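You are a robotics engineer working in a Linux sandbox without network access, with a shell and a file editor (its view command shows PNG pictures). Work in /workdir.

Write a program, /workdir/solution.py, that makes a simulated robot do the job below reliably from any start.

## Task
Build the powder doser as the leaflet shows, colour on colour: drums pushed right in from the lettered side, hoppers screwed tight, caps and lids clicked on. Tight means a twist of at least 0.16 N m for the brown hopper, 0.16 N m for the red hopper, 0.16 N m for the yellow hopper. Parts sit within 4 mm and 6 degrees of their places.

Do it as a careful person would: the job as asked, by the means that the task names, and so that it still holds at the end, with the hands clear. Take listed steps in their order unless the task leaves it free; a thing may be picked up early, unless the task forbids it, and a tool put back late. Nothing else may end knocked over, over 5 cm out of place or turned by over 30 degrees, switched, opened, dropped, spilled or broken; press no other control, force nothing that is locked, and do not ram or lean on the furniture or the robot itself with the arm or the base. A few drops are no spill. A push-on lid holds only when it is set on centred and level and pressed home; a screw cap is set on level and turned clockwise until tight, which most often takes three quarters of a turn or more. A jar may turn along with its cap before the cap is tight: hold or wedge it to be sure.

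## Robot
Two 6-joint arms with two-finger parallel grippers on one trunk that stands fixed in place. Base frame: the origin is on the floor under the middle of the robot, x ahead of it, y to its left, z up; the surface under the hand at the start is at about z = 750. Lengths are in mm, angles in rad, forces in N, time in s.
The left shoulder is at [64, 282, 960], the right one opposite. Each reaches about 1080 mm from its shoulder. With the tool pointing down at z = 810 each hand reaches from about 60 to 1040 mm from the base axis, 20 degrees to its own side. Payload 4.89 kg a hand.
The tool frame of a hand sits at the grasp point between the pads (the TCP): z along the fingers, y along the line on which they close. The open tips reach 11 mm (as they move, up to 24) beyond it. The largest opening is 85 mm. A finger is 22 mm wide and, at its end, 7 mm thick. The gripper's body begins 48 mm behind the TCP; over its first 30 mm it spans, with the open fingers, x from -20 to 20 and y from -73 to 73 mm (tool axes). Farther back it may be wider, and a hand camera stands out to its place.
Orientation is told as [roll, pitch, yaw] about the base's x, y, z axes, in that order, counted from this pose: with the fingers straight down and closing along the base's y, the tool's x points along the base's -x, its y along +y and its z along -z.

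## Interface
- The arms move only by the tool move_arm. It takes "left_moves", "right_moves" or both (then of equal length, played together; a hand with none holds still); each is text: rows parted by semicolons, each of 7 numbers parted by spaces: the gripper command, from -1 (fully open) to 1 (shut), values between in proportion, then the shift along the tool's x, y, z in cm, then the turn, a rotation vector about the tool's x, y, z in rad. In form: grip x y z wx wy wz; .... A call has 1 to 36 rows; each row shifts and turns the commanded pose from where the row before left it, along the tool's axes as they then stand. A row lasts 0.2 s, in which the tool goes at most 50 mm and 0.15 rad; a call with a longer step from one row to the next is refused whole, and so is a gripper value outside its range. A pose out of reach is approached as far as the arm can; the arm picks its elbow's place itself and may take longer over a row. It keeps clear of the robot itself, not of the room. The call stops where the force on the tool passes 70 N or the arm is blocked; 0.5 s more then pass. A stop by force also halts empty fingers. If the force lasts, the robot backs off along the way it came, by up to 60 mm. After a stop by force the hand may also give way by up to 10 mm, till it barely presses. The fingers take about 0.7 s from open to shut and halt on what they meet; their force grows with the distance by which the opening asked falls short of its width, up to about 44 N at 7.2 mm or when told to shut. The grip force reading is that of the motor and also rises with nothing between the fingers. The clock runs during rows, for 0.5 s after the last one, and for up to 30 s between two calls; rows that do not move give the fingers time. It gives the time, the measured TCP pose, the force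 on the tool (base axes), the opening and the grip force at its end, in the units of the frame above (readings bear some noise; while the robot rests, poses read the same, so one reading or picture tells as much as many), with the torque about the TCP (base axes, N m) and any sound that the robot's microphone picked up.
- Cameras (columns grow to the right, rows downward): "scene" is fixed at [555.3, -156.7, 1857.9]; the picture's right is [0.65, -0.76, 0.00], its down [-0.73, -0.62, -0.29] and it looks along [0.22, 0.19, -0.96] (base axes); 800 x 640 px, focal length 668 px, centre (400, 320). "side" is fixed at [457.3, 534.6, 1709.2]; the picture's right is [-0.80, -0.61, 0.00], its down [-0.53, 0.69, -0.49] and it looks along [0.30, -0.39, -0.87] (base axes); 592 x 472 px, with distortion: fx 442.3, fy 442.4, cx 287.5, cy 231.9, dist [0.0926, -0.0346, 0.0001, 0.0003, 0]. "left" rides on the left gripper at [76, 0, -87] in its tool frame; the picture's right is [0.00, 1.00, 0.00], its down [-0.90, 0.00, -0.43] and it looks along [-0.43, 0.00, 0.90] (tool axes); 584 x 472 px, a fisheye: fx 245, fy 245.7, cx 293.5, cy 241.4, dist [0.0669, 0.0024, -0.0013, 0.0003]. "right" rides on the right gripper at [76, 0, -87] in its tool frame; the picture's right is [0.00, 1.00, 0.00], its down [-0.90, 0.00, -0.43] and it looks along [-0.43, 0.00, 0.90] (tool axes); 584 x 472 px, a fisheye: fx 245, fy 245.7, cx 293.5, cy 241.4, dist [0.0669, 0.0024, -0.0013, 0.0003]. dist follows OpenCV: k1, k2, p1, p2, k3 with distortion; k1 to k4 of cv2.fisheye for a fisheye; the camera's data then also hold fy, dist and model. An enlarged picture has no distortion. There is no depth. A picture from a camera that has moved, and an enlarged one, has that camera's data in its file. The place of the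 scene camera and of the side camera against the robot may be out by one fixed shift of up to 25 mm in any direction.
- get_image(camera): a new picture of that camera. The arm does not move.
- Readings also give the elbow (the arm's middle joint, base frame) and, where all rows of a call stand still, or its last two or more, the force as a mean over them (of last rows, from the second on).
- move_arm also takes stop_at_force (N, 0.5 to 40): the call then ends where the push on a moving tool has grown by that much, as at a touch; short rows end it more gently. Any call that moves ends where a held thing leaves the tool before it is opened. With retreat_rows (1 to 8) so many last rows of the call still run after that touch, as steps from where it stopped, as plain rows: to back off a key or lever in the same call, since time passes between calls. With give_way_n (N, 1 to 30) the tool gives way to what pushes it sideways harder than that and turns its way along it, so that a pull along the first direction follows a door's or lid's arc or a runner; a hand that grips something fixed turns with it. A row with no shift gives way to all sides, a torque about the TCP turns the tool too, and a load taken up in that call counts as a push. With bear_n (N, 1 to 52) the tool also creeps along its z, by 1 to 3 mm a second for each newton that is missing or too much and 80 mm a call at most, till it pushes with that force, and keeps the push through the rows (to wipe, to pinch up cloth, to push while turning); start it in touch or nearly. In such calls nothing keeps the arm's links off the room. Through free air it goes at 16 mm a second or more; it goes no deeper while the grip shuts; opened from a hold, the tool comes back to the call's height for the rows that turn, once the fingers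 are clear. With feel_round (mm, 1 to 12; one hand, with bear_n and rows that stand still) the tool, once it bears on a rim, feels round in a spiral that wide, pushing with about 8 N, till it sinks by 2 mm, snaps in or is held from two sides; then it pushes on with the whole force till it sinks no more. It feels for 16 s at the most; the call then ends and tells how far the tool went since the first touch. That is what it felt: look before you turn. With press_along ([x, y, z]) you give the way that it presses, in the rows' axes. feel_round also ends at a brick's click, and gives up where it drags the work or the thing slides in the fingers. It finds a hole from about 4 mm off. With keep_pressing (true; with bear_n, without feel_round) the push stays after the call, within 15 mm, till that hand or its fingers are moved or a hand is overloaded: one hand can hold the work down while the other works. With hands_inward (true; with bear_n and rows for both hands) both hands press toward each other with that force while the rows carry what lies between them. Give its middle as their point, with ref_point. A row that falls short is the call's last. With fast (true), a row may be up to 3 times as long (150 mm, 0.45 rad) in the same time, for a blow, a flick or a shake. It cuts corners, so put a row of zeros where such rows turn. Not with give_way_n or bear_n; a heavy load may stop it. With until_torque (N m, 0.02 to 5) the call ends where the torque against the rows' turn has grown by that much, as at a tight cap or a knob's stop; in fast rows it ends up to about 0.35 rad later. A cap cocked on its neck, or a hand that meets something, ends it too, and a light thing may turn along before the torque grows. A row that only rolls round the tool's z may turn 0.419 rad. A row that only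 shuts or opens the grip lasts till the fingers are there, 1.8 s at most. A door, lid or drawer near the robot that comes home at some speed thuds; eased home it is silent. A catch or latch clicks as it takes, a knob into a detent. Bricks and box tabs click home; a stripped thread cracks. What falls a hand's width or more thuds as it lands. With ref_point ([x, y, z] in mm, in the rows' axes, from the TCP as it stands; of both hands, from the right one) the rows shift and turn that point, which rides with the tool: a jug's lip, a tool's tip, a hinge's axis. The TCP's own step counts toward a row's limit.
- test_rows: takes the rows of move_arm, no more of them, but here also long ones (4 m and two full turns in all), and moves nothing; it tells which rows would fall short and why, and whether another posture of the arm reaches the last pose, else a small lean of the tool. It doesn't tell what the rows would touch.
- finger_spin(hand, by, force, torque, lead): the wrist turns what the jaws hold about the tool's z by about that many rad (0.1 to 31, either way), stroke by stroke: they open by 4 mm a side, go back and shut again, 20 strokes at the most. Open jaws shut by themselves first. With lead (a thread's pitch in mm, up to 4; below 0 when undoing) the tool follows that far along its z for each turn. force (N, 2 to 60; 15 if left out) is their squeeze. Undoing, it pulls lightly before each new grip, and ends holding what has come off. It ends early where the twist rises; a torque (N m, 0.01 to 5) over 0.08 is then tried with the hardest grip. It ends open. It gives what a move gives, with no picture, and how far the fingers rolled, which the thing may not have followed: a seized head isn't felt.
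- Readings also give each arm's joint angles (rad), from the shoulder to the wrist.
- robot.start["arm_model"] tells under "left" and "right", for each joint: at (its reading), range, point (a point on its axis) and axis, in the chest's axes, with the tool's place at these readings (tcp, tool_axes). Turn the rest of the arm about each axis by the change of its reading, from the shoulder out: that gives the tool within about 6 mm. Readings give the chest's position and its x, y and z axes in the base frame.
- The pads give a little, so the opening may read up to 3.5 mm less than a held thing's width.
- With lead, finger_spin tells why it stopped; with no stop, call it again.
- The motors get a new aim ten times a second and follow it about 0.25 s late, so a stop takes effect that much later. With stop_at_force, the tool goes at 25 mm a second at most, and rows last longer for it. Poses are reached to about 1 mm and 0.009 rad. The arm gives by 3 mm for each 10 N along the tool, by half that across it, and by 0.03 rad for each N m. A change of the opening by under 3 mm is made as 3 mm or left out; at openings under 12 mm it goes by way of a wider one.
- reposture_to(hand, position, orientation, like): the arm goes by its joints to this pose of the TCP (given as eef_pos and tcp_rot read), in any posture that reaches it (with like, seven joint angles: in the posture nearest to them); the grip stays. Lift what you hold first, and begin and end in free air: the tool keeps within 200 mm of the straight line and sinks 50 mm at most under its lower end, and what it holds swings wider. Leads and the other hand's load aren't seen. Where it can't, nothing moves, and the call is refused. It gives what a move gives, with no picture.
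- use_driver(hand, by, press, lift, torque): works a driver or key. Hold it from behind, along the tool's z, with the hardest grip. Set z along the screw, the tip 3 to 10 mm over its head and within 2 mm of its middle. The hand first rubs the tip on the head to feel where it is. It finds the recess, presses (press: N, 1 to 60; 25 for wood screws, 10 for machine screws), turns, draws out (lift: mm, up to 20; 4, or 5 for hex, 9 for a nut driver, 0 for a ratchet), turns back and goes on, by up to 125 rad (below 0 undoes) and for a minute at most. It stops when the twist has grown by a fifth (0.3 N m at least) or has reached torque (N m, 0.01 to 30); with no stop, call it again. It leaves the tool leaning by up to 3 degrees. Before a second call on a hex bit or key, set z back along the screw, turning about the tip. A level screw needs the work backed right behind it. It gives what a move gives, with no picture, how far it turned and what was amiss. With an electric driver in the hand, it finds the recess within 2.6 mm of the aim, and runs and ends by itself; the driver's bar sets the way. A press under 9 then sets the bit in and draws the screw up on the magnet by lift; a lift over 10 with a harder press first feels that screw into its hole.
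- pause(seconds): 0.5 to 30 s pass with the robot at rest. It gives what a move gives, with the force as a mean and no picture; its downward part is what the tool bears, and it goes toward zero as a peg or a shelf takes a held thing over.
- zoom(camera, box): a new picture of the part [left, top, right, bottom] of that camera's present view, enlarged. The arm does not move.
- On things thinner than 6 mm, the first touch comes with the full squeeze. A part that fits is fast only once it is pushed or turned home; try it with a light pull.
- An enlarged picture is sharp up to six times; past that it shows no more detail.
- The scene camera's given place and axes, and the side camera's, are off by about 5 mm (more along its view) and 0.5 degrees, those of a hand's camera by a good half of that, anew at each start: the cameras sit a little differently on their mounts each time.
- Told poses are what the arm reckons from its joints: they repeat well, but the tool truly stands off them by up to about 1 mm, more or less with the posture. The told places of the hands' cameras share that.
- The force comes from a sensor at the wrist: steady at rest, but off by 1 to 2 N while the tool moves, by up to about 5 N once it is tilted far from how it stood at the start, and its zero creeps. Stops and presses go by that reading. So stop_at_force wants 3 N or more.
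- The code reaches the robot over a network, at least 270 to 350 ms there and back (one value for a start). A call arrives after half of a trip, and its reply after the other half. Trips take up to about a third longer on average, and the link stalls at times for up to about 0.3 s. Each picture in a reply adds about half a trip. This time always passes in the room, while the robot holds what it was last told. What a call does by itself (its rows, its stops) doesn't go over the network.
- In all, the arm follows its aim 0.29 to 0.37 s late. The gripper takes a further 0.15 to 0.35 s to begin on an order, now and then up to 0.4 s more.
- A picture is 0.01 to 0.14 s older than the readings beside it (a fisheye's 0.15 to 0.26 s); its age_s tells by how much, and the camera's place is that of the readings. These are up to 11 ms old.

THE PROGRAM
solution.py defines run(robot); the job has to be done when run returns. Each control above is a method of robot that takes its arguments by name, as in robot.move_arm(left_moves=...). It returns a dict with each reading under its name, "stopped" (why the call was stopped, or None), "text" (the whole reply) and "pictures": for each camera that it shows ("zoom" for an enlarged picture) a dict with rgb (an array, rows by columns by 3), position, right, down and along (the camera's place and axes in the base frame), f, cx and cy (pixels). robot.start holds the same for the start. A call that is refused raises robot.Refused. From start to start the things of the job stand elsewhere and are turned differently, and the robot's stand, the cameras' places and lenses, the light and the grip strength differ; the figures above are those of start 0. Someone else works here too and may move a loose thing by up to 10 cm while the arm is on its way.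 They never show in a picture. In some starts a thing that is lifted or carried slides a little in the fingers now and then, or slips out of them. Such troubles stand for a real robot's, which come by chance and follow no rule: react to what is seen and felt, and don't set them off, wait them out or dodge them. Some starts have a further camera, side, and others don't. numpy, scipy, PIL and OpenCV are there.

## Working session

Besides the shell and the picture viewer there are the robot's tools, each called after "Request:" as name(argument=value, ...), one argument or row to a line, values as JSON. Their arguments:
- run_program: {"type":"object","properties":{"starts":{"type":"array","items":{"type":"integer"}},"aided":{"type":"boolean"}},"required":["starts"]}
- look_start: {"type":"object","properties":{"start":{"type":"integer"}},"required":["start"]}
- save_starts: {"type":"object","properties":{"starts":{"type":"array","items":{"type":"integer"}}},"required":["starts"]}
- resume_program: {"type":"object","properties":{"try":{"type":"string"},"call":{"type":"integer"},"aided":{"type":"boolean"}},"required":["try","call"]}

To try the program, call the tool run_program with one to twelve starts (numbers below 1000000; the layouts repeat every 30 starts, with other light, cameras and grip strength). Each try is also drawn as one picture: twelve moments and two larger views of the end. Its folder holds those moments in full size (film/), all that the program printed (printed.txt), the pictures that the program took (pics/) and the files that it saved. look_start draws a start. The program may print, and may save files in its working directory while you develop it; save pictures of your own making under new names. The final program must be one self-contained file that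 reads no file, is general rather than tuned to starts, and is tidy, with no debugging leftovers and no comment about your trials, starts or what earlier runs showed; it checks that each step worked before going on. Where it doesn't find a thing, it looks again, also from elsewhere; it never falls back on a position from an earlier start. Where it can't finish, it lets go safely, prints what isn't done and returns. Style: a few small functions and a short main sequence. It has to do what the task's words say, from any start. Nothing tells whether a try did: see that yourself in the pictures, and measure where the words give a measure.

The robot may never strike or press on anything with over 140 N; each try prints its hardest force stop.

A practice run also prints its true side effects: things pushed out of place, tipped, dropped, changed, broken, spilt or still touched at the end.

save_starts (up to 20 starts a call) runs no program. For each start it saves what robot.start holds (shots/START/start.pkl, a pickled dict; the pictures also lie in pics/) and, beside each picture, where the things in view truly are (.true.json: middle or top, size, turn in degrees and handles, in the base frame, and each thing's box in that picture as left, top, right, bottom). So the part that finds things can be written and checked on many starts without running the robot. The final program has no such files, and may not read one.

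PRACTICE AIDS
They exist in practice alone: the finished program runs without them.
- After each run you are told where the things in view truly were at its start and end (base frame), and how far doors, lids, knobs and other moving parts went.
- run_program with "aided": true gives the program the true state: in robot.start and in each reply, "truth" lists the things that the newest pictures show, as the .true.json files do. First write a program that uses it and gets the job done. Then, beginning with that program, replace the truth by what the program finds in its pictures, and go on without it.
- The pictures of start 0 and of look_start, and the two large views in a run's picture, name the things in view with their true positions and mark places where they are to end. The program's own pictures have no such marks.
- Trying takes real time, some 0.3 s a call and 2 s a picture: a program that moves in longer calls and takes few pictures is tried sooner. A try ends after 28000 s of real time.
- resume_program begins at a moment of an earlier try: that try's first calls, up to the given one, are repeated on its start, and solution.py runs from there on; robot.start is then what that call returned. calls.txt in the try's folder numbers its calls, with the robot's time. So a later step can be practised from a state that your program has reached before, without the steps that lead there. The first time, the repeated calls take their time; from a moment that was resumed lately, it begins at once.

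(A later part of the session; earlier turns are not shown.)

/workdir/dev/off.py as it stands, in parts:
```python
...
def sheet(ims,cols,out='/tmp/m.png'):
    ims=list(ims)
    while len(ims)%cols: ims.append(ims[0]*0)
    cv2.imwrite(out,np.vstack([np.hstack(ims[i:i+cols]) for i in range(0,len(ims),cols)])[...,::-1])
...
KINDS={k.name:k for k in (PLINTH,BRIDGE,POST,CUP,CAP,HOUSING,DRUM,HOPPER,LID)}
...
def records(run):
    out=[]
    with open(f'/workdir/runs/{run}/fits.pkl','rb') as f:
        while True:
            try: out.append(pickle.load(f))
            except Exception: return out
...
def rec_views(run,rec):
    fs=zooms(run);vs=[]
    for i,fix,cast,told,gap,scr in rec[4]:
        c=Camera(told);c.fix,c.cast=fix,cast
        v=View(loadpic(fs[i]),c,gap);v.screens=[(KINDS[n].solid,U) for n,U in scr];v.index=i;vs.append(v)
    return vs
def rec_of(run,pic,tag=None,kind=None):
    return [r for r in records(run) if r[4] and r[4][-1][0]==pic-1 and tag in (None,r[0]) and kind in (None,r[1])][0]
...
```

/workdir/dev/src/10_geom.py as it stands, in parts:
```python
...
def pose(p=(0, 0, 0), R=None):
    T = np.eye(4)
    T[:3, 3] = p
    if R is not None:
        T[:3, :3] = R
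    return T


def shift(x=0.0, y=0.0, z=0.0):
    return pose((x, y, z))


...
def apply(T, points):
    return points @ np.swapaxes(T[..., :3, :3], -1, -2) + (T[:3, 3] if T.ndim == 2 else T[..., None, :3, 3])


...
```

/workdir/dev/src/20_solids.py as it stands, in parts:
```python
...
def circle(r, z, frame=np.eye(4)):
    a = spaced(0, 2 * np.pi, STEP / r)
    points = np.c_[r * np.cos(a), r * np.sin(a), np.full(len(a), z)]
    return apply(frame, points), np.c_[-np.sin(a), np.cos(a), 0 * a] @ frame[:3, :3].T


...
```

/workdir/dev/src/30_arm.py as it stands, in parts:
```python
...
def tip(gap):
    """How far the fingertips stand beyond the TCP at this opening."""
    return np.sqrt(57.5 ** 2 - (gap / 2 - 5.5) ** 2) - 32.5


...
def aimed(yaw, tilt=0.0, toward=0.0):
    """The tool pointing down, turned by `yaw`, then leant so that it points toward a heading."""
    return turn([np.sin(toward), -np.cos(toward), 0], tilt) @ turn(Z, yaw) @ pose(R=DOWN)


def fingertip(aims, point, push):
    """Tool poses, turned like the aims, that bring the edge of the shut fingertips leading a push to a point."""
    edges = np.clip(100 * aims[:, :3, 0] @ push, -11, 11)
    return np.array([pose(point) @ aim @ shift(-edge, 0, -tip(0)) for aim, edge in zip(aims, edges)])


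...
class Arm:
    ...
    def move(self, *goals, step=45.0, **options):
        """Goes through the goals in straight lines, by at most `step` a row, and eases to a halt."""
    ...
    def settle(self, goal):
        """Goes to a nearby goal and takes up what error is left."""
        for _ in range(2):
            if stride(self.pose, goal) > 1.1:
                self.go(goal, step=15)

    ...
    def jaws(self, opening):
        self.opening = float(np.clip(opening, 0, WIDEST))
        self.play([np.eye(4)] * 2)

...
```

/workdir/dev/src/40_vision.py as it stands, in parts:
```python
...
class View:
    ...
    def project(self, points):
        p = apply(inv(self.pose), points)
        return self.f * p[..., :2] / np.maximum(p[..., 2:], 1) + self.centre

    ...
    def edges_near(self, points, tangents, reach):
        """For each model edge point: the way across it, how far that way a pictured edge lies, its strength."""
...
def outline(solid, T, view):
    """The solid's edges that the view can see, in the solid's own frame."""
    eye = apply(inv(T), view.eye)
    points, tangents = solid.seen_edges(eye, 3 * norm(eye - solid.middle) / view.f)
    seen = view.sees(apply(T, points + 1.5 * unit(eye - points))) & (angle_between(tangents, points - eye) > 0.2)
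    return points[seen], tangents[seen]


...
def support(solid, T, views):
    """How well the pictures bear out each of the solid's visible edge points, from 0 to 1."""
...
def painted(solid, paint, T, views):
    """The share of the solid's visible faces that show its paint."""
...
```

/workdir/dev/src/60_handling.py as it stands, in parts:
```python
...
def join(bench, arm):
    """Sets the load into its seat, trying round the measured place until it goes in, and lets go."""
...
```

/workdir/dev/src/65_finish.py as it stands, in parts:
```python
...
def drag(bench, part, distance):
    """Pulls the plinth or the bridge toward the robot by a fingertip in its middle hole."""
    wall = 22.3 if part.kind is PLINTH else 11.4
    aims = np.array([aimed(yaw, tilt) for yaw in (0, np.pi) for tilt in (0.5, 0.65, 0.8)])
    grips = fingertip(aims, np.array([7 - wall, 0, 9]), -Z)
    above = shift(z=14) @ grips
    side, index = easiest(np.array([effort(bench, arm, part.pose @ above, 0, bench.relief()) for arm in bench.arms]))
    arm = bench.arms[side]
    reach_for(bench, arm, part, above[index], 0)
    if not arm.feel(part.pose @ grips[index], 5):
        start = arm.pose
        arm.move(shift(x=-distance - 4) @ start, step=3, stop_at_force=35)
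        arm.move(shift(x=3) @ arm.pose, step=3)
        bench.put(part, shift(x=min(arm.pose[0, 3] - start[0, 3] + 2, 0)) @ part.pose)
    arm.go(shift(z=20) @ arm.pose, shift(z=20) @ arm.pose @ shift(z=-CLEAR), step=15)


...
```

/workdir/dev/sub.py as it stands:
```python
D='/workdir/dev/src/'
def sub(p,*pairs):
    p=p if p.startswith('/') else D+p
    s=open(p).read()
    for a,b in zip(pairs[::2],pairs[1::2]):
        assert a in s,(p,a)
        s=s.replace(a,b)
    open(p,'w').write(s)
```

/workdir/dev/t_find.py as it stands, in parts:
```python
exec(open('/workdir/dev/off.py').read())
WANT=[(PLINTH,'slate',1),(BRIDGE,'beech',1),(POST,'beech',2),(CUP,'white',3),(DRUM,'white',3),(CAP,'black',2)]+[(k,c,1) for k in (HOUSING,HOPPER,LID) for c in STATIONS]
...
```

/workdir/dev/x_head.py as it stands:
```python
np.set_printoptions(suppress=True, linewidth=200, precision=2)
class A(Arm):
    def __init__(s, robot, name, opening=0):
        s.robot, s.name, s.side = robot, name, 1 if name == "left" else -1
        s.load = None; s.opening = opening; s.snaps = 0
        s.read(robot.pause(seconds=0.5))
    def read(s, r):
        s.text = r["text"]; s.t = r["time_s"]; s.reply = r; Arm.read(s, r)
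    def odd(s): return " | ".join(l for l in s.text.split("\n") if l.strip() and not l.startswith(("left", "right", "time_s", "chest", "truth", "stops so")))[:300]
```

```bash
cd /workdir; cat > dev/x_drag.py <<'EOF'
def run(robot):
    a = A(robot, "left")
    a.go(shift(z=25) @ a.pose, step=10)
    gap = 50
    a.jaws(gap)
    def at(x, y, z, g): return pose((x, y, z)) @ aimed(0, 0.5) @ shift(-11, 0, -tip(g))
    def go(T, tag, step=3):
        a.move(T, step=step, stop_at_force=30)
        print(tag, (a.pose - T)[:3, 3], a.force, a.stopped[:75])
    for i in range(14):
        dz = (0, -2, 2)[i % 3]
        a.go(at(930, 52, 785, gap)); a.go(at(930, 52, 757 + dz, gap), step=12)
        go(at(873, 52, 757 + dz, gap), "pull")
        a.go(at(885, 52, 760, gap), at(885, 52, 785, gap), at(728, 52, 785, gap), at(728, 52, 754, gap), step=35)
        go(at(794, 52, 754, gap), "back")
        a.go(at(780, 52, 760, gap), at(780, 52, 785, gap), step=25)
    a.jaws(0)
    for i in range(14):
        a.go(at(984.5, 56, 780, 0)); a.go(at(984.5, 56, 759.5, 0), step=8)
        go(at(972, 56, 759.5, 0), "bridge pull", 1)
        a.go(at(975, 56, 759.5, 0), at(975, 56, 780, 0), at(927, 56, 780, 0), at(927, 56, 754, 0), step=12) if 0 else None
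        go(at(984.5, 56, 759.5, 0), "free")
        a.go(at(984.5, 56, 780, 0), step=8)
        break
EOF
sed -i '/^    a.jaws(0)/,$d' dev/x_drag.py
cat dev/src/10_geom.py dev/src/30_arm.py dev/x_head.py dev/x_drag.py > solution.py
```

```text
(no output)
```

Request:
resume_program(
  try="027_start0",
  call=117,
)

```text
start 0: the program crashed; ended at 354 s after 34 calls; force stops 0; side effects: none; picture: runs/029_start0/film.png
truly, at the start (base frame, mm): doser plinth middle [864.0, 52.0, 758.0], turned -90.0 degrees; doser bridge middle [989.0, 56.0, 758.0], turned -91.0 degrees; beech upright middle [955.0, 265.0, 813.0], turned -90.0 degrees; beech upright middle [955.0, -165.0, 813.0], turned -90.0 degrees; portion cup middle [730.0, 295.0, 778.0], turned 104.0 degrees; brown valve housing middle [736.0, 109.0, 779.0], turned 140.0 degrees; dosing drum middle [723.0, 388.0, 770.0], turned -118.0 degrees; portion cup middle [1005.0, 339.0, 774.0], turned 64.0 degrees; red valve housing middle [692.0, -148.0, 779.0], turned -174.0 degrees; dosing drum middle [693.0, -233.0, 762.0], turned -166.0 degrees; portion cup middle [694.0, -18.0, 768.0], turned -156.0 degrees; yellow valve housing middle [684.0, -405.0, 779.0], turned -105.0 degrees; dosing drum middle [755.0, -295.0, 776.0], turned -90.0 degrees; black locking cap middle [1018.0, 406.0, 758.0], turned 152.0 degrees; black locking cap middle [904.0, -237.0, 768.0], turned -69.0 degrees; brown hopper middle [1086.0, 485.0, 778.0], turned -175.0 degrees
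truly, at the end (base frame, mm): doser plinth middle [853.0, 51.0, 758.0], turned -91.0 degrees; doser bridge middle [989.0, 56.0, 758.0], turned -91.0 degrees; beech upright middle [955.0, 265.0, 813.0], turned -90.0 degrees; beech upright middle [955.0, -165.0, 813.0], turned -90.0 degrees; portion cup middle [730.0, 295.0, 778.0], turned 104.0 degrees; brown valve housing middle [582.0, 127.0, 779.0], turned 105.0 degrees; dosing drum middle [723.0, 388.0, 770.0], turned -118.0 degrees; portion cup middle [1005.0, 339.0, 774.0], turned 64.0 degrees; red valve housing middle [692.0, -148.0, 779.0], turned -174.0 degrees; dosing drum middle [693.0, -233.0, 762.0], turned -166.0 degrees; portion cup middle [694.0, -18.0, 768.0], turned -156.0 degrees; yellow valve housing middle [684.0, -405.0, 779.0], turned -105.0 degrees; dosing drum middle [755.0, -295.0, 776.0], turned -90.0 degrees; black locking cap middle [1018.0, 406.0, 758.0], turned 152.0 degrees; black locking cap middle [904.0, -237.0, 768.0], turned -69.0 degrees; brown hopper middle [1086.0, 485.0, 778.0], turned -175.0 degrees
pull [2.2  0.3  8.68] [ 5.8  0.8 10.9] 
back [-3.3  -0.8   0.18] [-8.7  0.1  2. ] 
pull [5.9  0.8  8.38] [13.2  1.5  9.9] 
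back [-3.6  -1.4   0.38] [-9.3 -0.1  2.9] 
pull [3.   0.2  6.68] [5.  1.1 9.4] 
back [-3.3  -0.9   0.28] [-7.9  0.1  2.5] 
pull [5.7  0.6  7.38] [13.1  0.6 10.2] 
back [-4.   -1.7   4.58] [-13.2   0.3   8.6] 
pull [3.5  0.3  8.38] [13.2  0.3  8.1] 
back [-4.4  -1.4   6.98] [-16.8   1.4  12.7] 
Traceback (most recent call last):
  File "solution.py", line 320, in run
    a.go(at(780, 52, 760, gap), at(780, 52, 785, gap), step=25)
    ~~~~^^^^^^^^^^^^^^^^^^^^^^^^^^^^^^^^^^^^^^^^^^^^^^^^^^^^^^^
  File "solution.py", line 254, in go
    if not self.move(*goals, **options) or norm((self.pose - goals[-1])[:3, 3]) > 20:
           ~~~~~~~~~^^^^^^^^^^^^^^^^^^^
  File "solution.py", line 250, in move
    return self.play(inv(way[:-1]) @ way[1:], **options)
           ~~~~~~~~~^^^^^^^^^^^^^^^^^^^^^^^^^^^^^^^^^^^^
  File "solution.py", line 222, in play
    raise Mishap(f"something slipped in the {self.name} hand")
<run_path>.Mishap: something slipped in the left hand
```

```bash
cd /workdir && cat > dev/x_drag.py <<'EOF'
def run(robot):
    a = A(robot, "left")
    a.go(shift(z=25) @ a.pose, step=10)
    def up(x, y, z): return pose((x, y, z)) @ aimed(0) @ shift(0, 0, -tip(0))
    def at(x, y, z, g=0): return pose((x, y, z)) @ aimed(0, 0.5) @ shift(-11, 0, -tip(g))
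    def go(T, tag, step=3):
        try: a.move(T, step=step, stop_at_force=30)
        except Mishap: pass
        print(tag, (a.pose - T)[:3, 3], a.force, a.stopped[22:75])
    a.go(up(864, 52, 785)); a.settle(up(864, 52, 780)); a.go(up(864, 52, 758.5), step=8)
    for i in range(15):
        go(up(804, 52, 758.5), "pull")
        a.go(up(818, 52, 758.5), step=8); a.settle(up(818, 52, 758.5))
        if i == 14: break
        go(up(878, 52, 758.5), "back")
        a.go(up(864, 52, 758.5), step=8); a.settle(up(864, 52, 758.5))
    a.go(up(818, 52, 790), step=10)
    for i in range(10):
        try:
            a.go(at(984.6, 56, 785)); a.settle(at(984.6, 56, 775)); a.go(at(984.6, 56, 759), step=6)
            go(at(945, 56, 759), "bridge pull")
            a.go(at(948, 56, 759), at(948, 56, 785), at(892, 56, 785), at(892, 56, 753), step=20)
            go(at(942.2, 56, 753), "bridge back")
            a.go(at(930, 56, 756), at(930, 56, 785), step=20)
        except Mishap as e: print(e)
        print([t["centre"] for t in robot.get_image(camera="scene")["truth"] if "bridge" in t["name"]]) if i in (0, 4) else 0
EOF
cat dev/src/10_geom.py dev/src/30_arm.py dev/x_head.py dev/x_drag.py > solution.py
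```

```text
(no output)
```

Request:
resume_program(
  try="027_start0",
  call=117,
  aided=true,
)

```text
start 0: the program ran to its end; ended at 672 s after 168 calls; force stops 0; side effects: none; picture: runs/030_start0/film.png
truly, at the start (base frame, mm): doser plinth middle [864.0, 52.0, 758.0], turned -90.0 degrees; doser bridge middle [989.0, 56.0, 758.0], turned -91.0 degrees; beech upright middle [955.0, 265.0, 813.0], turned -90.0 degrees; beech upright middle [955.0, -165.0, 813.0], turned -90.0 degrees; portion cup middle [730.0, 295.0, 778.0], turned 104.0 degrees; brown valve housing middle [736.0, 109.0, 779.0], turned 140.0 degrees; dosing drum middle [723.0, 388.0, 770.0], turned -118.0 degrees; portion cup middle [1005.0, 339.0, 774.0], turned 64.0 degrees; red valve housing middle [692.0, -148.0, 779.0], turned -174.0 degrees; dosing drum middle [693.0, -233.0, 762.0], turned -166.0 degrees; portion cup middle [694.0, -18.0, 768.0], turned -156.0 degrees; yellow valve housing middle [684.0, -405.0, 779.0], turned -105.0 degrees; dosing drum middle [755.0, -295.0, 776.0], turned -90.0 degrees; black locking cap middle [1018.0, 406.0, 758.0], turned 152.0 degrees; black locking cap middle [904.0, -237.0, 768.0], turned -69.0 degrees; brown hopper middle [1086.0, 485.0, 778.0], turned -175.0 degrees
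truly, at the end (base frame, mm): doser plinth middle [818.0, 54.0, 758.0], turned -90.0 degrees; doser bridge middle [989.0, 54.0, 758.0], turned -90.0 degrees; beech upright middle [955.0, 265.0, 813.0], turned -90.0 degrees; beech upright middle [955.0, -165.0, 813.0], turned -90.0 degrees; portion cup middle [730.0, 295.0, 778.0], turned 104.0 degrees; brown valve housing middle [582.0, 127.0, 779.0], turned 105.0 degrees; dosing drum middle [723.0, 388.0, 770.0], turned -118.0 degrees; portion cup middle [1005.0, 339.0, 774.0], turned 64.0 degrees; red valve housing middle [692.0, -148.0, 779.0], turned -174.0 degrees; dosing drum middle [693.0, -233.0, 762.0], turned -166.0 degrees; portion cup middle [694.0, -18.0, 768.0], turned -156.0 degrees; yellow valve housing middle [684.0, -405.0, 779.0], turned -105.0 degrees; dosing drum middle [755.0, -295.0, 776.0], turned -90.0 degrees; black locking cap middle [1018.0, 406.0, 758.0], turned 152.0 degrees; black locking cap middle [904.0, -237.0, 768.0], turned -69.0 degrees; brown hopper middle [1086.0, 485.0, 778.0], turned -175.0 degrees
pull [2.4  0.1  1.36] [ 8.1 -0.4  1.1] 
back [-1.7  -0.2   0.46] [-8.5 -0.2  2. ] 
pull [2.6  0.5  1.46] [8.1 0.2 1.1] 
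back [-1.   -0.2   0.56] [-7.8  1.   1.4] 
pull [2.4  0.4  0.96] [8.  0.9 1.3] 
back [-1.1   0.1   1.06] [-6.8 -0.8  0.7] 
pull [ 2.1  -0.1   1.06] [8.2 0.2 1.5] 
back [-1.3  -0.4   0.86] [-7.5  0.   1.5] 
pull [1.6  0.6  0.86] [8.1 0.8 0.9] 
back [-1.2  -0.5   0.46] [-6.6  0.8  0.3] 
pull [2.3  0.1  1.06] [7.9 0.6 1.4] 
back [-1.9   0.1   0.86] [-8.8  0.6  2.2] 
pull [2.8  1.   1.36] [8.8 0.6 1.3] 
back [-1.9   0.1   0.56] [-8.   0.9  1.1] 
pull [2.5  0.   1.36] [7.9 1.2 1.2] 
back [-1.8   0.3   0.06] [-7.6  0.6  1.8] 
pull [1.1  0.6  1.16] [7.  1.1 1.4] 
back [-1.5  -0.2   0.06] [-8.1 -0.6  1.1] 
pull [ 1.7  -0.2   1.56] [7.9 0.2 1.5] 
back [-1.4   0.5   0.06] [-7.  -0.2  1.1] 
pull [2.   0.1  2.36] [8.6 0.6 1.9] 
back [-1.7   0.3  -0.34] [-8.   0.6  1.7] 
pull [2.7  0.4  1.16] [ 9.  -0.1  2. ] 
back [-1.9   0.3   0.36] [-7.4 -0.6  1.2] 
pull [2.   0.1  1.16] [ 8.  -0.8  1.4] 
back [-1.2  -0.3   0.56] [-7.9  0.3  1.2] 
pull [2.3  0.3  1.46] [7.9 0.4 2.4] 
back [-2.3   0.1   0.06] [-8.3  0.8  3.2] 
pull [1.6  0.1  1.86] [ 8.2 -0.1  1.9] 
bridge pull [-0.49 -0.3  -0.58] [ 0.7  0.4 -0.5] 
bridge back [-0.09 -0.3   0.12] [-1.4  0.2 -0.3] 
[[989.0, 56.0, 758.0]]
bridge pull [ 0.21 -0.3  -0.58] [ 0.8  0.3 -0.4] 
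bridge back [-0.29  0.3   0.32] [-0.9  0.2 -0.4] 
bridge pull [-0.09 -0.1  -0.38] [ 0.5  0.4 -0.5] 
bridge back [-0.49  0.3  -0.18] [-1.   0.3 -1.1] 
bridge pull [-0.19 -0.5  -1.18] [0.9 0.3 0. ] 
bridge back [ 0.81  0.5  -1.18] [-1.1  0.4 -0.6] 
bridge pull [-0.39 -0.3   0.02] [0.8 0.3 0.2] 
bridge back [-0.59  0.7  -0.18] [-1.1  0.2 -0.6] 
[[988.0, 55.0, 758.0]]
bridge pull [ 0.01 -0.2   0.82] [ 0.6  0.1 -0.2] 
bridge back [ 0.61 -0.1   0.32] [-1.4  0.1 -0.5] 
bridge pull [-0.39 -0.1   0.62] [1.  0.2 0.2] 
bridge back [-0.49  0.5  -0.38] [-0.6  0.3 -0.7] 
bridge pull [ 0.91  1.4  -0.28] [ 0.1  0.  -0.4] 
bridge back [-0.39  0.1   0.42] [-1.   0.3 -0.7] 
bridge pull [ 0.31 -0.8  -1.18] [0.8 0.5 0.4] 
bridge back [-0.19  0.3   0.52] [-0.9  0.3 -0.8] 
bridge pull [-0.09 -0.3  -0.28] [0.8 0.1 0.2] 
bridge back [ 0.21 -0.3  -1.58] [-0.9  0.5 -0.8]
```

```bash
cd /workdir && head -32 runs/030_start0/printed.txt | cut -c1-110
```

```text
pull [2.4  0.1  1.36] [ 8.1 -0.4  1.1] 
back [-1.7  -0.2   0.46] [-8.5 -0.2  2. ] 
pull [2.6  0.5  1.46] [8.1 0.2 1.1] 
back [-1.   -0.2   0.56] [-7.8  1.   1.4] 
pull [2.4  0.4  0.96] [8.  0.9 1.3] 
back [-1.1   0.1   1.06] [-6.8 -0.8  0.7] 
pull [ 2.1  -0.1   1.06] [8.2 0.2 1.5] 
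back [-1.3  -0.4   0.86] [-7.5  0.   1.5] 
pull [1.6  0.6  0.86] [8.1 0.8 0.9] 
back [-1.2  -0.5   0.46] [-6.6  0.8  0.3] 
pull [2.3  0.1  1.06] [7.9 0.6 1.4] 
back [-1.9   0.1   0.86] [-8.8  0.6  2.2] 
pull [2.8  1.   1.36] [8.8 0.6 1.3] 
back [-1.9   0.1   0.56] [-8.   0.9  1.1] 
pull [2.5  0.   1.36] [7.9 1.2 1.2] 
back [-1.8   0.3   0.06] [-7.6  0.6  1.8] 
pull [1.1  0.6  1.16] [7.  1.1 1.4] 
back [-1.5  -0.2   0.06] [-8.1 -0.6  1.1] 
pull [ 1.7  -0.2   1.56] [7.9 0.2 1.5] 
back [-1.4   0.5   0.06] [-7.  -0.2  1.1] 
pull [2.   0.1  2.36] [8.6 0.6 1.9] 
back [-1.7   0.3  -0.34] [-8.   0.6  1.7] 
pull [2.7  0.4  1.16] [ 9.  -0.1  2. ] 
back [-1.9   0.3   0.36] [-7.4 -0.6  1.2] 
pull [2.   0.1  1.16] [ 8.  -0.8  1.4] 
back [-1.2  -0.3   0.56] [-7.9  0.3  1.2] 
pull [2.3  0.3  1.46] [7.9 0.4 2.4] 
back [-2.3   0.1   0.06] [-8.3  0.8  3.2] 
pull [1.6  0.1  1.86] [ 8.2 -0.1  1.9] 
bridge pull [-0.49 -0.3  -0.58] [ 0.7  0.4 -0.5] 
bridge back [-0.09 -0.3   0.12] [-1.4  0.2 -0.3] 
[[989.0, 56.0, 758.0]]
```

```bash
cd /workdir && python - <<'EOF'
exec(open('/workdir/dev/sub.py').read())
sub('65_finish.py','''    wall = 22.3 if part.kind is PLINTH else 11.4
    aims = np.array([aimed(yaw, tilt) for yaw in (0, np.pi) for tilt in (0.5, 0.65, 0.8)])
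    grips = fingertip(aims, np.array([7 - wall, 0, 9]), -Z)
''','''    tilts, play = ([0], 8) if part.kind is PLINTH else ([0.5, 0.65, 0.8], 3)  # leaning, it would ride up a heavy part
    aims = np.array([aimed(yaw, tilt) for yaw in (0, np.pi) for tilt in tilts])
    grips = fingertip(aims, np.array([-4.5, 0, 9]), -Z)
''','''        arm.move(shift(x=-distance - 4) @ start, step=3, stop_at_force=35)
        arm.move(shift(x=3) @ arm.pose, step=3)
        bench.put(part, shift(x=min(arm.pose[0, 3] - start[0, 3] + 2, 0)) @ part.pose)
''','''        arm.move(shift(x=-distance - play) @ start, step=3, stop_at_force=25)
        bench.put(part, shift(x=min(arm.pose[0, 3] - start[0, 3] + play - 2, 0)) @ part.pose)
        arm.move(shift(x=play) @ arm.pose, step=3)
''')
EOF
cut -c1-175 runs/027_start13/log.txt | awk '/STEP advance drum/{n++} n==1' | head -75
```

```text
   999 c461 p162 STEP advance drum 0.0 wall 1279 cpu 123
  1008 c465 p164   examine drum r0.70 n2 [ 620.8 -190.6  770.1] [   6.4   18.3 -161.5] moved 2.5 true-err [ 0.5 -0.7 -0.2]
  1008 c465 p164   cost plan 1.5
  1013 c467 p165   refit drum True r0.69/0.70 moved [ 0.2 -0.   0.1] 0.0 true-err [ 0.7 -0.8 -0.1]
  1020 c470 p165   clasp right drum gap 25.6/26.4 lean 0.12 [ 627.4 -185.6  793.5] F [-0.4  0.9  1.2]
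  1022 c472 p166   in hand drum r0.50 slid [-0.4 -0.4 -0. ] [ 0.   0.6 -0. ] true-err [ 0.6 -0.1  0.2]
  1022 c472 p166   cost join 1.2
  1033 c475 p167   refit bridge False r0.30/0.60 moved [-0.6 -0.4  0.1] 0.1 true-err [ 0.1 -0.9 -0.8]
  1033 c475 p167 MISHAP the bridge is not where it was
  1036 c478 p168   in hand drum r0.52 slid [ 1.2  1.5 -0.1] [-0.   0.2  0.1] true-err [ 1.1 -1.4 -0.6]
  1036 c478 p168   set down drum None
  1036 c478 p168   cost set_down 0.1
  1052 c483 p168   feel set_down True short [ 0.6 -0.4 11.8] F [-0.2  0.6  0.7] lean 0.16 
  1069 c490 p170   examine drum r0.69 n2 [501.1  40.8 762.4] [  -0.1    4.3 -104.7] moved 1.9 true-err [ 0.5 -0.2 -0.3]
  1069 c490 p170   cost plan 0.9
  1076 c492 p171   refit drum True r0.65/0.69 moved [-0.1 -0.1  0. ] 0.0 true-err [ 0.3 -0.3 -0.3]
  1082 c495 p171   clasp left drum gap 25.6/26.4 lean 0.07 [502.6  49.1 779.7] F [0.3 0.3 1.4]
  1084 c497 p172   in hand drum r0.52 slid [-0.   0.8  0.6] [ 0. -0. -0.] true-err [ 0.6 -0.5 -0.4]
  1084 c497 p172   cost join 0.8
  1094 c500 p173   refit bridge True r0.58/0.00 moved [-0.2 -0.   0.2] 0.1 true-err [ 0.5 -0.5 -0.7]
  1102 c503 p173   clasp right bridge gap 56.0/56.0 lean 0.40 [752.2 -97.4 857. ] F [-1.2 -1.8 -0.3]
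  1103 c505 p174   in hand drum r0.62 slid [-0.1 -1.  -0.7] [-0.   0.1  0.1] true-err [1.1 0.2 0.6]
  1103 c505 p174   refit red housing False r0.11/0.47 moved [0.8 0.1 0. ] 0.3 true-err [ 1.2 -0.3 -0.6]
  1103 c505 p174 MISHAP the red housing is not where it was
  1108 c508 p175   in hand drum r0.65 slid [-0.2  0.   0. ] [0.  0.1 0. ] true-err [1.2 0.2 0.5]
  1108 c508 p175   set down drum None
  1108 c508 p175   cost set_down 0.0
  1121 c513 p175   feel set_down True short [-0.4  0.1 12.3] F [-0.1 -0.7  1.5] lean 0.09 
  1131 c519 p177   examine plinth r0.44 n2 [757.   55.9 748.8] [ 0.4 -0.4 -1.4] moved 1.1 true-err [ 1.9 -0.1 -1.2]
  1140 c523 p179   refit plinth True r0.60/0.44 moved [-0.7 -0.3  0.7] 0.6 true-err [ 1.3 -0.3 -0.6]
  1140 c523 p179   examine bridge r0.43 n2 [757.   56.  835.2] [-0.1  0.5 -1.5] moved 0.9 true-err [ 1.1  0.  -0.8]
  1140 c523 p179   seat bridge out/aside/angle [-0.24  0.91  0.58] fast True
  1148 c527 p181   refit bridge True r0.46/0.43 moved [-0.4 -0.2  0.2] 0.5 true-err [ 0.6 -0.1 -0.6]
  1148 c527 p181   examine red housing r0.48 n2 [756.2  55.7 851.1] [-0.1  0.1 -1.5] moved 0.7 true-err [ 0.3 -0.3  0.1]
  1148 c527 p181   seat red housing out/aside/angle [-0.31  0.39  0.15] fast True
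  1158 c531 p183   examine drum r0.66 n2 [485.5 108.8 762.9] [  0.1   4.7 -14.9] moved 1.0 true-err [0.5 0.2 0.1]
  1158 c531 p183   cost plan 0.8
  1163 c533 p184   refit drum True r0.68/0.66 moved [-0.  -0.1  0. ] 0.0 true-err [0.4 0.  0.1]
  1170 c536 p184   clasp left drum gap 25.6/26.4 lean 0.09 [477.6 111.4 779.8] F [-0.5  0.   1.9]
  1172 c538 p185   in hand drum r0.58 slid [-0.3 -0.2 -0.1] [ 0.  -0.7  0.1] true-err [ 0.6 -0.2  0.2]
  1172 c538 p185   cost join 0.8
  1175 c539 p185      move_arm {} stopped in row 5 (left hand): the held thing left the tool; the commanded pose is now the measured one 
  1175 c539 p185 MISHAP the drum slipped out of the fingers
  1184 c545 p187   examine drum r0.15 n2 [631.1  72.2 897.7] [-176.1   -1.2   11.8] moved 307.9 true-err [-36.8   8.4 128.9]
  1204 c553 p191   sight drum white 0.63@[678  65 770] 0.29@[693  63 774] 0.20@[662  69 770] 0.18@[685  30 752]
  1216 c557 p193   examine drum r0.69 n2 [668.4  67.6 766.8] [  2.4 -16.7 -11.2] moved 1.3 true-err [ 0.1 -0.3  0.8]
  1216 c557 p193   cost plan 1.1
  1223 c559 p194   refit drum True r0.70/0.69 moved [-0.4  0.1  0. ] 0.1 true-err [-0.3 -0.2  0.8]
  1231 c563 p194   clasp left drum gap 25.6/26.4 lean 0.29 [654.1  70.5 780.1] F [-0.9  0.7  1.2]
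  1233 c565 p195   in hand drum r0.63 slid [-0.2 -0.1  0.3] [-0.  -0.5  0.1] true-err [1.  0.1 0.6]
  1233 c565 p195   cost join 0.8
  1240 c568 p196   refit bridge True r0.61/0.43 moved [ 0.1 -0.2  0.1] 0.0 true-err [ 0.7 -0.3 -0.5]
  1247 c572 p196   unsettled reach_for [ 0.9 -0.2  1.2] [-0.1 -0.  -0.1]
  1249 c573 p196   clasp right bridge gap 56.0/56.0 lean 0.40 [752.5 -97.4 856.2] F [-1.  -1.4 -0.5]
  1251 c575 p197   in hand drum r0.61 slid [ 0.3 -0.1 -0.4] [ 0.  -0.1  0.1] true-err [ 0.8 -0.4  0.2]
  1251 c575 p197   refit red housing False r0.28/0.48 moved [-2.   0.3 -0. ] 0.2 true-err [-1.7 -0.2  0.2]
  1251 c575 p197 MISHAP the red housing is not where it was
  1256 c578 p198   in hand drum r0.62 slid [-0.1 -0.  -0. ] [-0.   0.   0.1] true-err [ 0.9 -0.4  0.2]
  1256 c578 p198   set down drum None
  1256 c578 p198   cost set_down 0.0
  1269 c583 p198   feel set_down True short [ 0.3  0.6 12.7] F [ 0.8 -0.2  1.7] lean 0.11 
  1279 c589 p200   examine plinth r0.41 n2 [757.   55.1 748.9] [-0.3 -0.6 -1.9] moved 1.1 true-err [ 1.9 -0.8 -1.1]
  1288 c593 p202   refit plinth True r0.63/0.41 moved [-0.8  0.8  0.3] 0.6 true-err [ 1.2 -0.1 -0.8]
  1288 c593 p202   examine bridge r0.47 n2 [756.5  55.8 835.8] [-0.1  1.  -1.5] moved 1.7 true-err [ 0.6 -0.2 -0.2]
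  1288 c593 p202   seat bridge out/aside/angle [0.61 0.59 1.05] fast True
  1296 c597 p204   refit bridge True r0.53/0.47 moved [ 0.2  0.1 -0. ] 1.0 true-err [ 0.7 -0.1 -0.2]
  1301 c599 p205   refit bridge True r0.55/0.47 moved [-0.  0.  0.] 0.0 true-err [ 0.7 -0.1 -0.2]
  1308 c601 p206   refit bridge True r0.60/0.47 moved [0.  0.  0.1] 0.0 true-err [ 0.7 -0.1 -0.1]
  1308 c601 p206   examine red housing r0.48 n4 [756.6  55.9 851.1] [ 0.1  0.  -1.7] moved 0.6 true-err [ 0.6 -0.1  0.1]
  1308 c601 p206   seat red housing out/aside/angle [-0.73  0.15  0.21] fast True
  1316 c605 p208   examine drum r0.68 n2 [486.3 109.  762.7] [ -0.5   4.8 -15.5] moved 1.3 true-err [ 0.2  0.2 -0.1]
  1316 c605 p208   cost plan 0.8
  1321 c607 p209   refit drum True r0.68/0.68 moved [ 0.1 -0.1  0. ] 0.0 true-err [ 0.3  0.1 -0.1]
  1328 c610 p209   clasp left drum gap 25.6/26.4 lean 0.08 [478.5 112.  780.3] F [0.5 0.4 1.4]
  1330 c612 p210   in hand drum r0.57 slid [-0.5 -0.4  0.3] [ 0.  -0.4  0.1] true-err [ 1.4 -0.5  0.3]
```

```bash
cd /workdir && cat > dev/v_rec.py <<'EOF'
# usage: v_rec.py RUN:PIC[:tag[:kind]] ...   overlays of logged fits
exec(open('/workdir/dev/off.py').read())
ims=[]
for a in sys.argv[1:]:
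    run,pic,*rest=a.split(':');r=rec_of(run,int(pic),*[x or None for x in rest]);vs=rec_views(run,r);k=KINDS[r[1]]
    print(a,r[0],r[1],r[2],'support %.2f n%d painted %.2f'%(support(k.solid,r[3],vs).mean(),len(support(k.solid,r[3],vs)),painted(k.solid,r[2],r[3],vs)),[ '%.2f'%v.white for v in vs])
    for v in vs[-2:]:
        im=np.clip(v.image/(v.white*v.camera.cast)*200,0,255).astype(np.uint8);im[v.free==0]//=2
        p,t=outline(k.solid,r[3],v)
        if len(p)>5:
            _,off,st,w=v.edges_near(apply(r[3],p),t@r[3][:3,:3].T,1.2);g=st*np.exp(-(2*off/w)**2)
            for u,s in zip(v.project(apply(r[3],p)),g): cv2.circle(im,tuple(np.rint(u*8).astype(int)),10,(0,255,0) if s>.35 else (255,0,255),-1,cv2.LINE_AA,3)
        ims.append(cv2.resize(im,(440,440),interpolation=cv2.INTER_AREA))
sheet(ims,3)
EOF
for s in 14 9 12 0 2 13; do grep "refit.*False" runs/027_start$s/log.txt | cut -c1-130 | sed "s/^/$s /" ; done | awk '{k=$1 $6 $7; if (n[k]++<2) print}'; OMP_NUM_THREADS=1 python dev/v_rec.py 027_start13:167:refit 027_start13:174:refit 027_start13:197:refit
```

```text
14    257 c124 p55   refit cup False r0.04/0.59 moved [ 0. -0.  0.] 0.0 true-err [-65.3   0.4  -1.5]
14   1425 c631 p227   refit bridge False r0.33/0.64 moved [-0.5  1.  -0.3] 0.1 true-err [-0.   1.1  0. ]
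14   1484 c660 p234   refit red housing False r0.00/0.53 moved [ 0.  0. -0.] 0.0 true-err [0.1 2.3 0.1]
14   1577 c703 p247   refit red housing False r0.00/0.50 moved [ 0. -0. -0.] 0.1 true-err [-0.   0.2 -0.8]
9    335 c161 p66   refit cup False r0.00/0.55 moved [0.6 0.1 0. ] 0.0 true-err [45.5 58.7 -0.2]
9   1382 c617 p208   refit brown housing False r0.10/0.50 moved [-0.5  0.  -0. ] 0.1 true-err [-1.4 -0.6  0.4]
9   1534 c686 p231   refit brown housing False r0.00/0.50 moved [-0.  -0.1 -0. ] 0.3 true-err [-0.  -1.1  0.9]
12   1073 c494 p171   refit red housing False r0.00/0.50 moved [-0. -0. -0.] 0.2 true-err [-0.7  0.2  0.3]
12   1232 c565 p194   refit red housing False r0.00/0.48 moved [-0. -0. -0.] 0.1 true-err [-0.5  0.9 -1. ]
0   1226 c561 p189   refit red housing False r0.00/0.48 moved [-0.1 -0.1 -0. ] 0.4 true-err [-0.7  0.3  0.4]
0   1495 c675 p221   refit brown housing False r0.16/0.44 moved [0.5 0.3 0. ] 0.5 true-err [-0.  -0.7 -1. ]
0   1582 c717 p235   refit brown housing False r0.25/0.42 moved [-1.7 -0.4 -0. ] 0.3 true-err [-2.2 -1.2  0. ]
2    541 c262 p111   refit cup False r0.01/0.53 moved [ 0.   0.2 -0. ] 0.0 true-err [60.7 19.8 -0.6]
2   1414 c632 p233   refit red housing False r0.00/0.48 moved [-0.1  0.1 -0. ] 0.3 true-err [-1.1 -1.8  0.2]
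2   1512 c677 p248   refit red housing False r0.00/0.47 moved [ 0.   0.1 -0. ] 0.3 true-err [-0.7 -1.6  0.2]
13   1033 c475 p167   refit bridge False r0.30/0.60 moved [-0.6 -0.4  0.1] 0.1 true-err [ 0.1 -0.9 -0.8]
13   1103 c505 p174   refit red housing False r0.11/0.47 moved [0.8 0.1 0. ] 0.3 true-err [ 1.2 -0.3 -0.6]
13   1251 c575 p197   refit red housing False r0.28/0.48 moved [-2.   0.3 -0. ] 0.2 true-err [-1.7 -0.2  0.2]
13   1540 c725 p236   refit brown housing False r0.24/0.50 moved [0.3 0.5 0. ] 0.2 true-err [ 1.1 -0.5  0.1]
13   1628 c767 p249   refit brown housing False r0.25/0.46 moved [-2.5 -0.  -0. ] 0.3 true-err [-2.1 -1.9  0.2]
13   2047 c965 p308   refit yellow housing False r0.28/0.50 moved [-0.2  1.4  0. ] 0.2 true-err [0.7 0.2 0.2]
13   3082 c1373 p442   refit yellow housing False r0.29/0.50 moved [-1.7 -0.1 -0. ] 1.2 true-err [ 1.5 -0.9  0.4]
027_start13:167:refit refit bridge beech support 0.66 n178 painted 0.21 ['49158.70']
027_start13:174:refit refit housing red support 0.22 n18 painted 0.24 ['35105.50']
027_start13:197:refit refit housing red support 0.57 n36 painted 0.24 ['36661.50']
```

View /tmp/m.png

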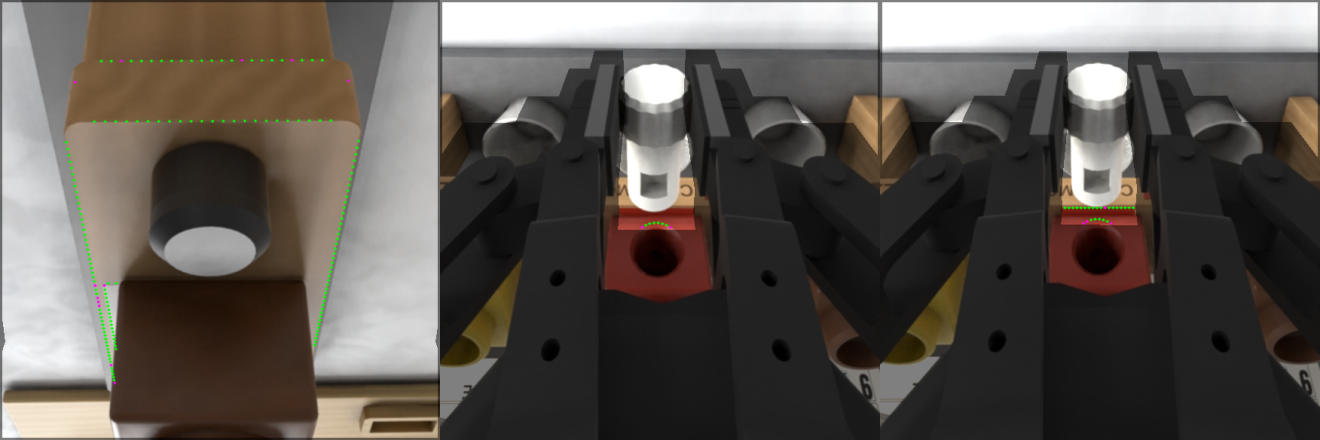

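```bash
cd /workdir; cat > dev/t_stats.py <<'EOF'
exec(open('/workdir/dev/off.py').read())
out=[]
for run in sys.argv[2:]:
    for r in records(run):
        if not r[4]: continue
        vs=rec_views(run,r);k=KINDS[r[1]];s=support(k.solid,r[3],vs)
        out.append((run,r[4][-1][0]+1,r[0],r[1],r[2],s.mean(),len(s),painted(k.solid,r[2],r[3],vs)))
pickle.dump(out,open(sys.argv[1],'wb'))
EOF
export OMP_NUM_THREADS=1; python dev/t_stats.py /tmp/s1.pkl 027_start13 027_start12 & python dev/t_stats.py /tmp/s2.pkl 027_start9 027_start2 027_start14; wait
python - <<'EOF'
import pickle,numpy as np,collections
o=pickle.load(open('/tmp/s1.pkl','rb'))+pickle.load(open('/tmp/s2.pkl','rb'))
g=collections.defaultdict(list)
for r in o: g[r[2],r[3]].append(r)
for k in sorted(g):
    a=np.array([r[5:] for r in g[k]]);rt=a[:,0]*np.sqrt(a[:,2])
    low=sorted(g[k],key=lambda r:r[5])[:4]
    print('%-8s %-8s n%3d sup %s paint %s rate %s | low:'%(*k,len(a),np.percentile(a[:,0],[10,50,90]).round(2),np.percentile(a[:,2],[10,50]).round(2),np.percentile(rt,[10,50]).round(2)),' '.join('%s:%d=%.2f/%d'%(r[0][9:],r[1],r[5],r[6]) for r in low))
EOF
```

```text
examine  bridge   n 49 sup [0.47 0.69 0.8 ] paint [0.37 0.53] rate [0.4  0.45] | low: 14:99=0.30/1380 14:107=0.41/1239 14:116=0.45/1256 14:105=0.45/1260
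examine  cap      n 36 sup [0.74 0.79 0.83] paint [0.29 0.41] rate [0.43 0.5 ] | low: 12:114=0.19/255 13:118=0.73/203 2:168=0.74/203 13:121=0.74/203
examine  cup      n 39 sup [0.28 0.65 0.7 ] paint [0.62 0.8 ] rate [0.23 0.58] | low: 2:113=0.07/533 9:68=0.12/422 14:57=0.20/525 2:52=0.22/372
examine  drum     n 50 sup [0.65 0.72 0.75] paint [0.78 0.85] rate [0.61 0.66] | low: 13:187=0.18/331 13:323=0.24/351 13:340=0.58/239 13:344=0.64/206
examine  hopper   n 15 sup [0.45 0.5  0.57] paint [0.22 0.36] rate [0.23 0.31] | low: 13:442=0.44/798 13:426=0.44/822 13:432=0.45/842 13:438=0.46/814
examine  housing  n 70 sup [0.62 0.68 0.71] paint [0.44 0.5 ] rate [0.44 0.49] | low: 14:160=0.44/583 14:156=0.59/473 2:213=0.60/687 13:162=0.60/1351
examine  lid      n  9 sup [0.68 0.77 0.8 ] paint [0.58 0.66] rate [0.59 0.61] | low: 13:472=0.68/433 13:475=0.68/430 13:466=0.69/431 13:455=0.75/431
examine  plinth   n 26 sup [0.53 0.59 0.64] paint [0.6  0.68] rate [0.43 0.49] | low: 13:200=0.50/835 13:252=0.52/801 13:177=0.52/805 13:311=0.54/811
examine  upright  n 22 sup [0.59 0.66 0.72] paint [0.65 0.77] rate [0.51 0.56] | low: 12:73=0.35/586 12:87=0.58/612 12:70=0.59/612 13:78=0.59/608
hand     bridge   n 16 sup [0.67 0.72 0.76] paint [0.46 0.67] rate [0.5  0.56] | low: 14:125=0.64/315 14:126=0.65/267 9:101=0.69/276 12:97=0.70/258
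hand     cap      n 32 sup [0.59 0.64 0.69] paint [0.35 0.49] rate [0.38 0.43] | low: 13:116=0.56/72 12:106=0.57/69 14:149=0.58/63 12:107=0.59/70
hand     cup      n 45 sup [0.57 0.65 0.69] paint [0.64 0.72] rate [0.46 0.56] | low: 2:96=0.45/202 2:121=0.52/224 2:104=0.55/223 9:51=0.55/222
hand     drum     n114 sup [0.6  0.71 0.78] paint [0.66 0.71] rate [0.5 0.6] | low: 2:307=0.50/117 2:231=0.52/117 13:337=0.56/90 9:195=0.56/139
hand     hopper   n 10 sup [0.52 0.6  0.69] paint [0.36 0.45] rate [0.33 0.39] | low: 13:406=0.44/402 13:434=0.53/278 13:436=0.59/294 13:435=0.59/294
hand     housing  n 83 sup [0.52 0.6  0.66] paint [0.35 0.48] rate [0.34 0.42] | low: 9:176=0.41/274 14:158=0.44/121 9:184=0.48/228 13:148=0.49/238
hand     lid      n  9 sup [0.62 0.73 0.74] paint [0.42 0.47] rate [0.47 0.49] | low: 13:469=0.58/138 13:468=0.63/139 13:470=0.66/140 13:446=0.68/142
hand     upright  n 30 sup [0.59 0.7  0.78] paint [0.57 0.63] rate [0.47 0.57] | low: 2:129=0.55/88 14:81=0.58/104 2:137=0.59/92 12:81=0.59/118
refit    bridge   n254 sup [0.67 0.75 0.83] paint [0.39 0.55] rate [0.45 0.55] | low: 14:108=0.35/591 13:479=0.57/160 14:148=0.57/173 13:485=0.57/154
refit    cap      n 24 sup [0.69 0.73 0.82] paint [0.25 0.33] rate [0.35 0.44] | low: 13:105=0.67/80 9:131=0.68/77 2:158=0.68/78 2:152=0.69/98
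refit    cup      n 18 sup [0.15 0.61 0.68] paint [0.43 0.73] rate [0.03 0.53] | low: 2:111=0.01/277 9:66=0.08/273 14:55=0.18/275 13:63=0.59/275
refit    drum     n 38 sup [0.7  0.73 0.76] paint [0.84 0.87] rate [0.64 0.68] | low: 13:332=0.65/194 12:214=0.68/201 13:171=0.69/197 12:191=0.69/200
refit    hopper   n 19 sup [0.49 0.55 0.66] paint [0.18 0.33] rate [0.24 0.3 ] | low: 13:433=0.44/414 13:440=0.48/397 13:405=0.49/467 13:475=0.49/317
refit    housing  n101 sup [0.   0.57 0.75] paint [0.   0.44] rate [0.   0.39] | low: 12:171=0.00/10 12:194=0.00/10 12:217=0.00/10 9:231=0.00/10
refit    lid      n  6 sup [0.63 0.73 0.77] paint [0.63 0.68] rate [0.53 0.6 ] | low: 13:473=0.61/175 13:467=0.64/219 13:456=0.72/219 13:445=0.73/219
refit    plinth   n115 sup [0.68 0.75 0.81] paint [0.59 0.72] rate [0.57 0.62] | low: 9:104=0.46/507 9:266=0.65/529 9:236=0.65/541 9:213=0.65/516
refit    upright  n 11 sup [0.76 0.79 0.82] paint [0.67 0.79] rate [0.64 0.7 ] | low: 2:136=0.76/211 13:79=0.76/217 12:88=0.78/209 2:128=0.78/202
```

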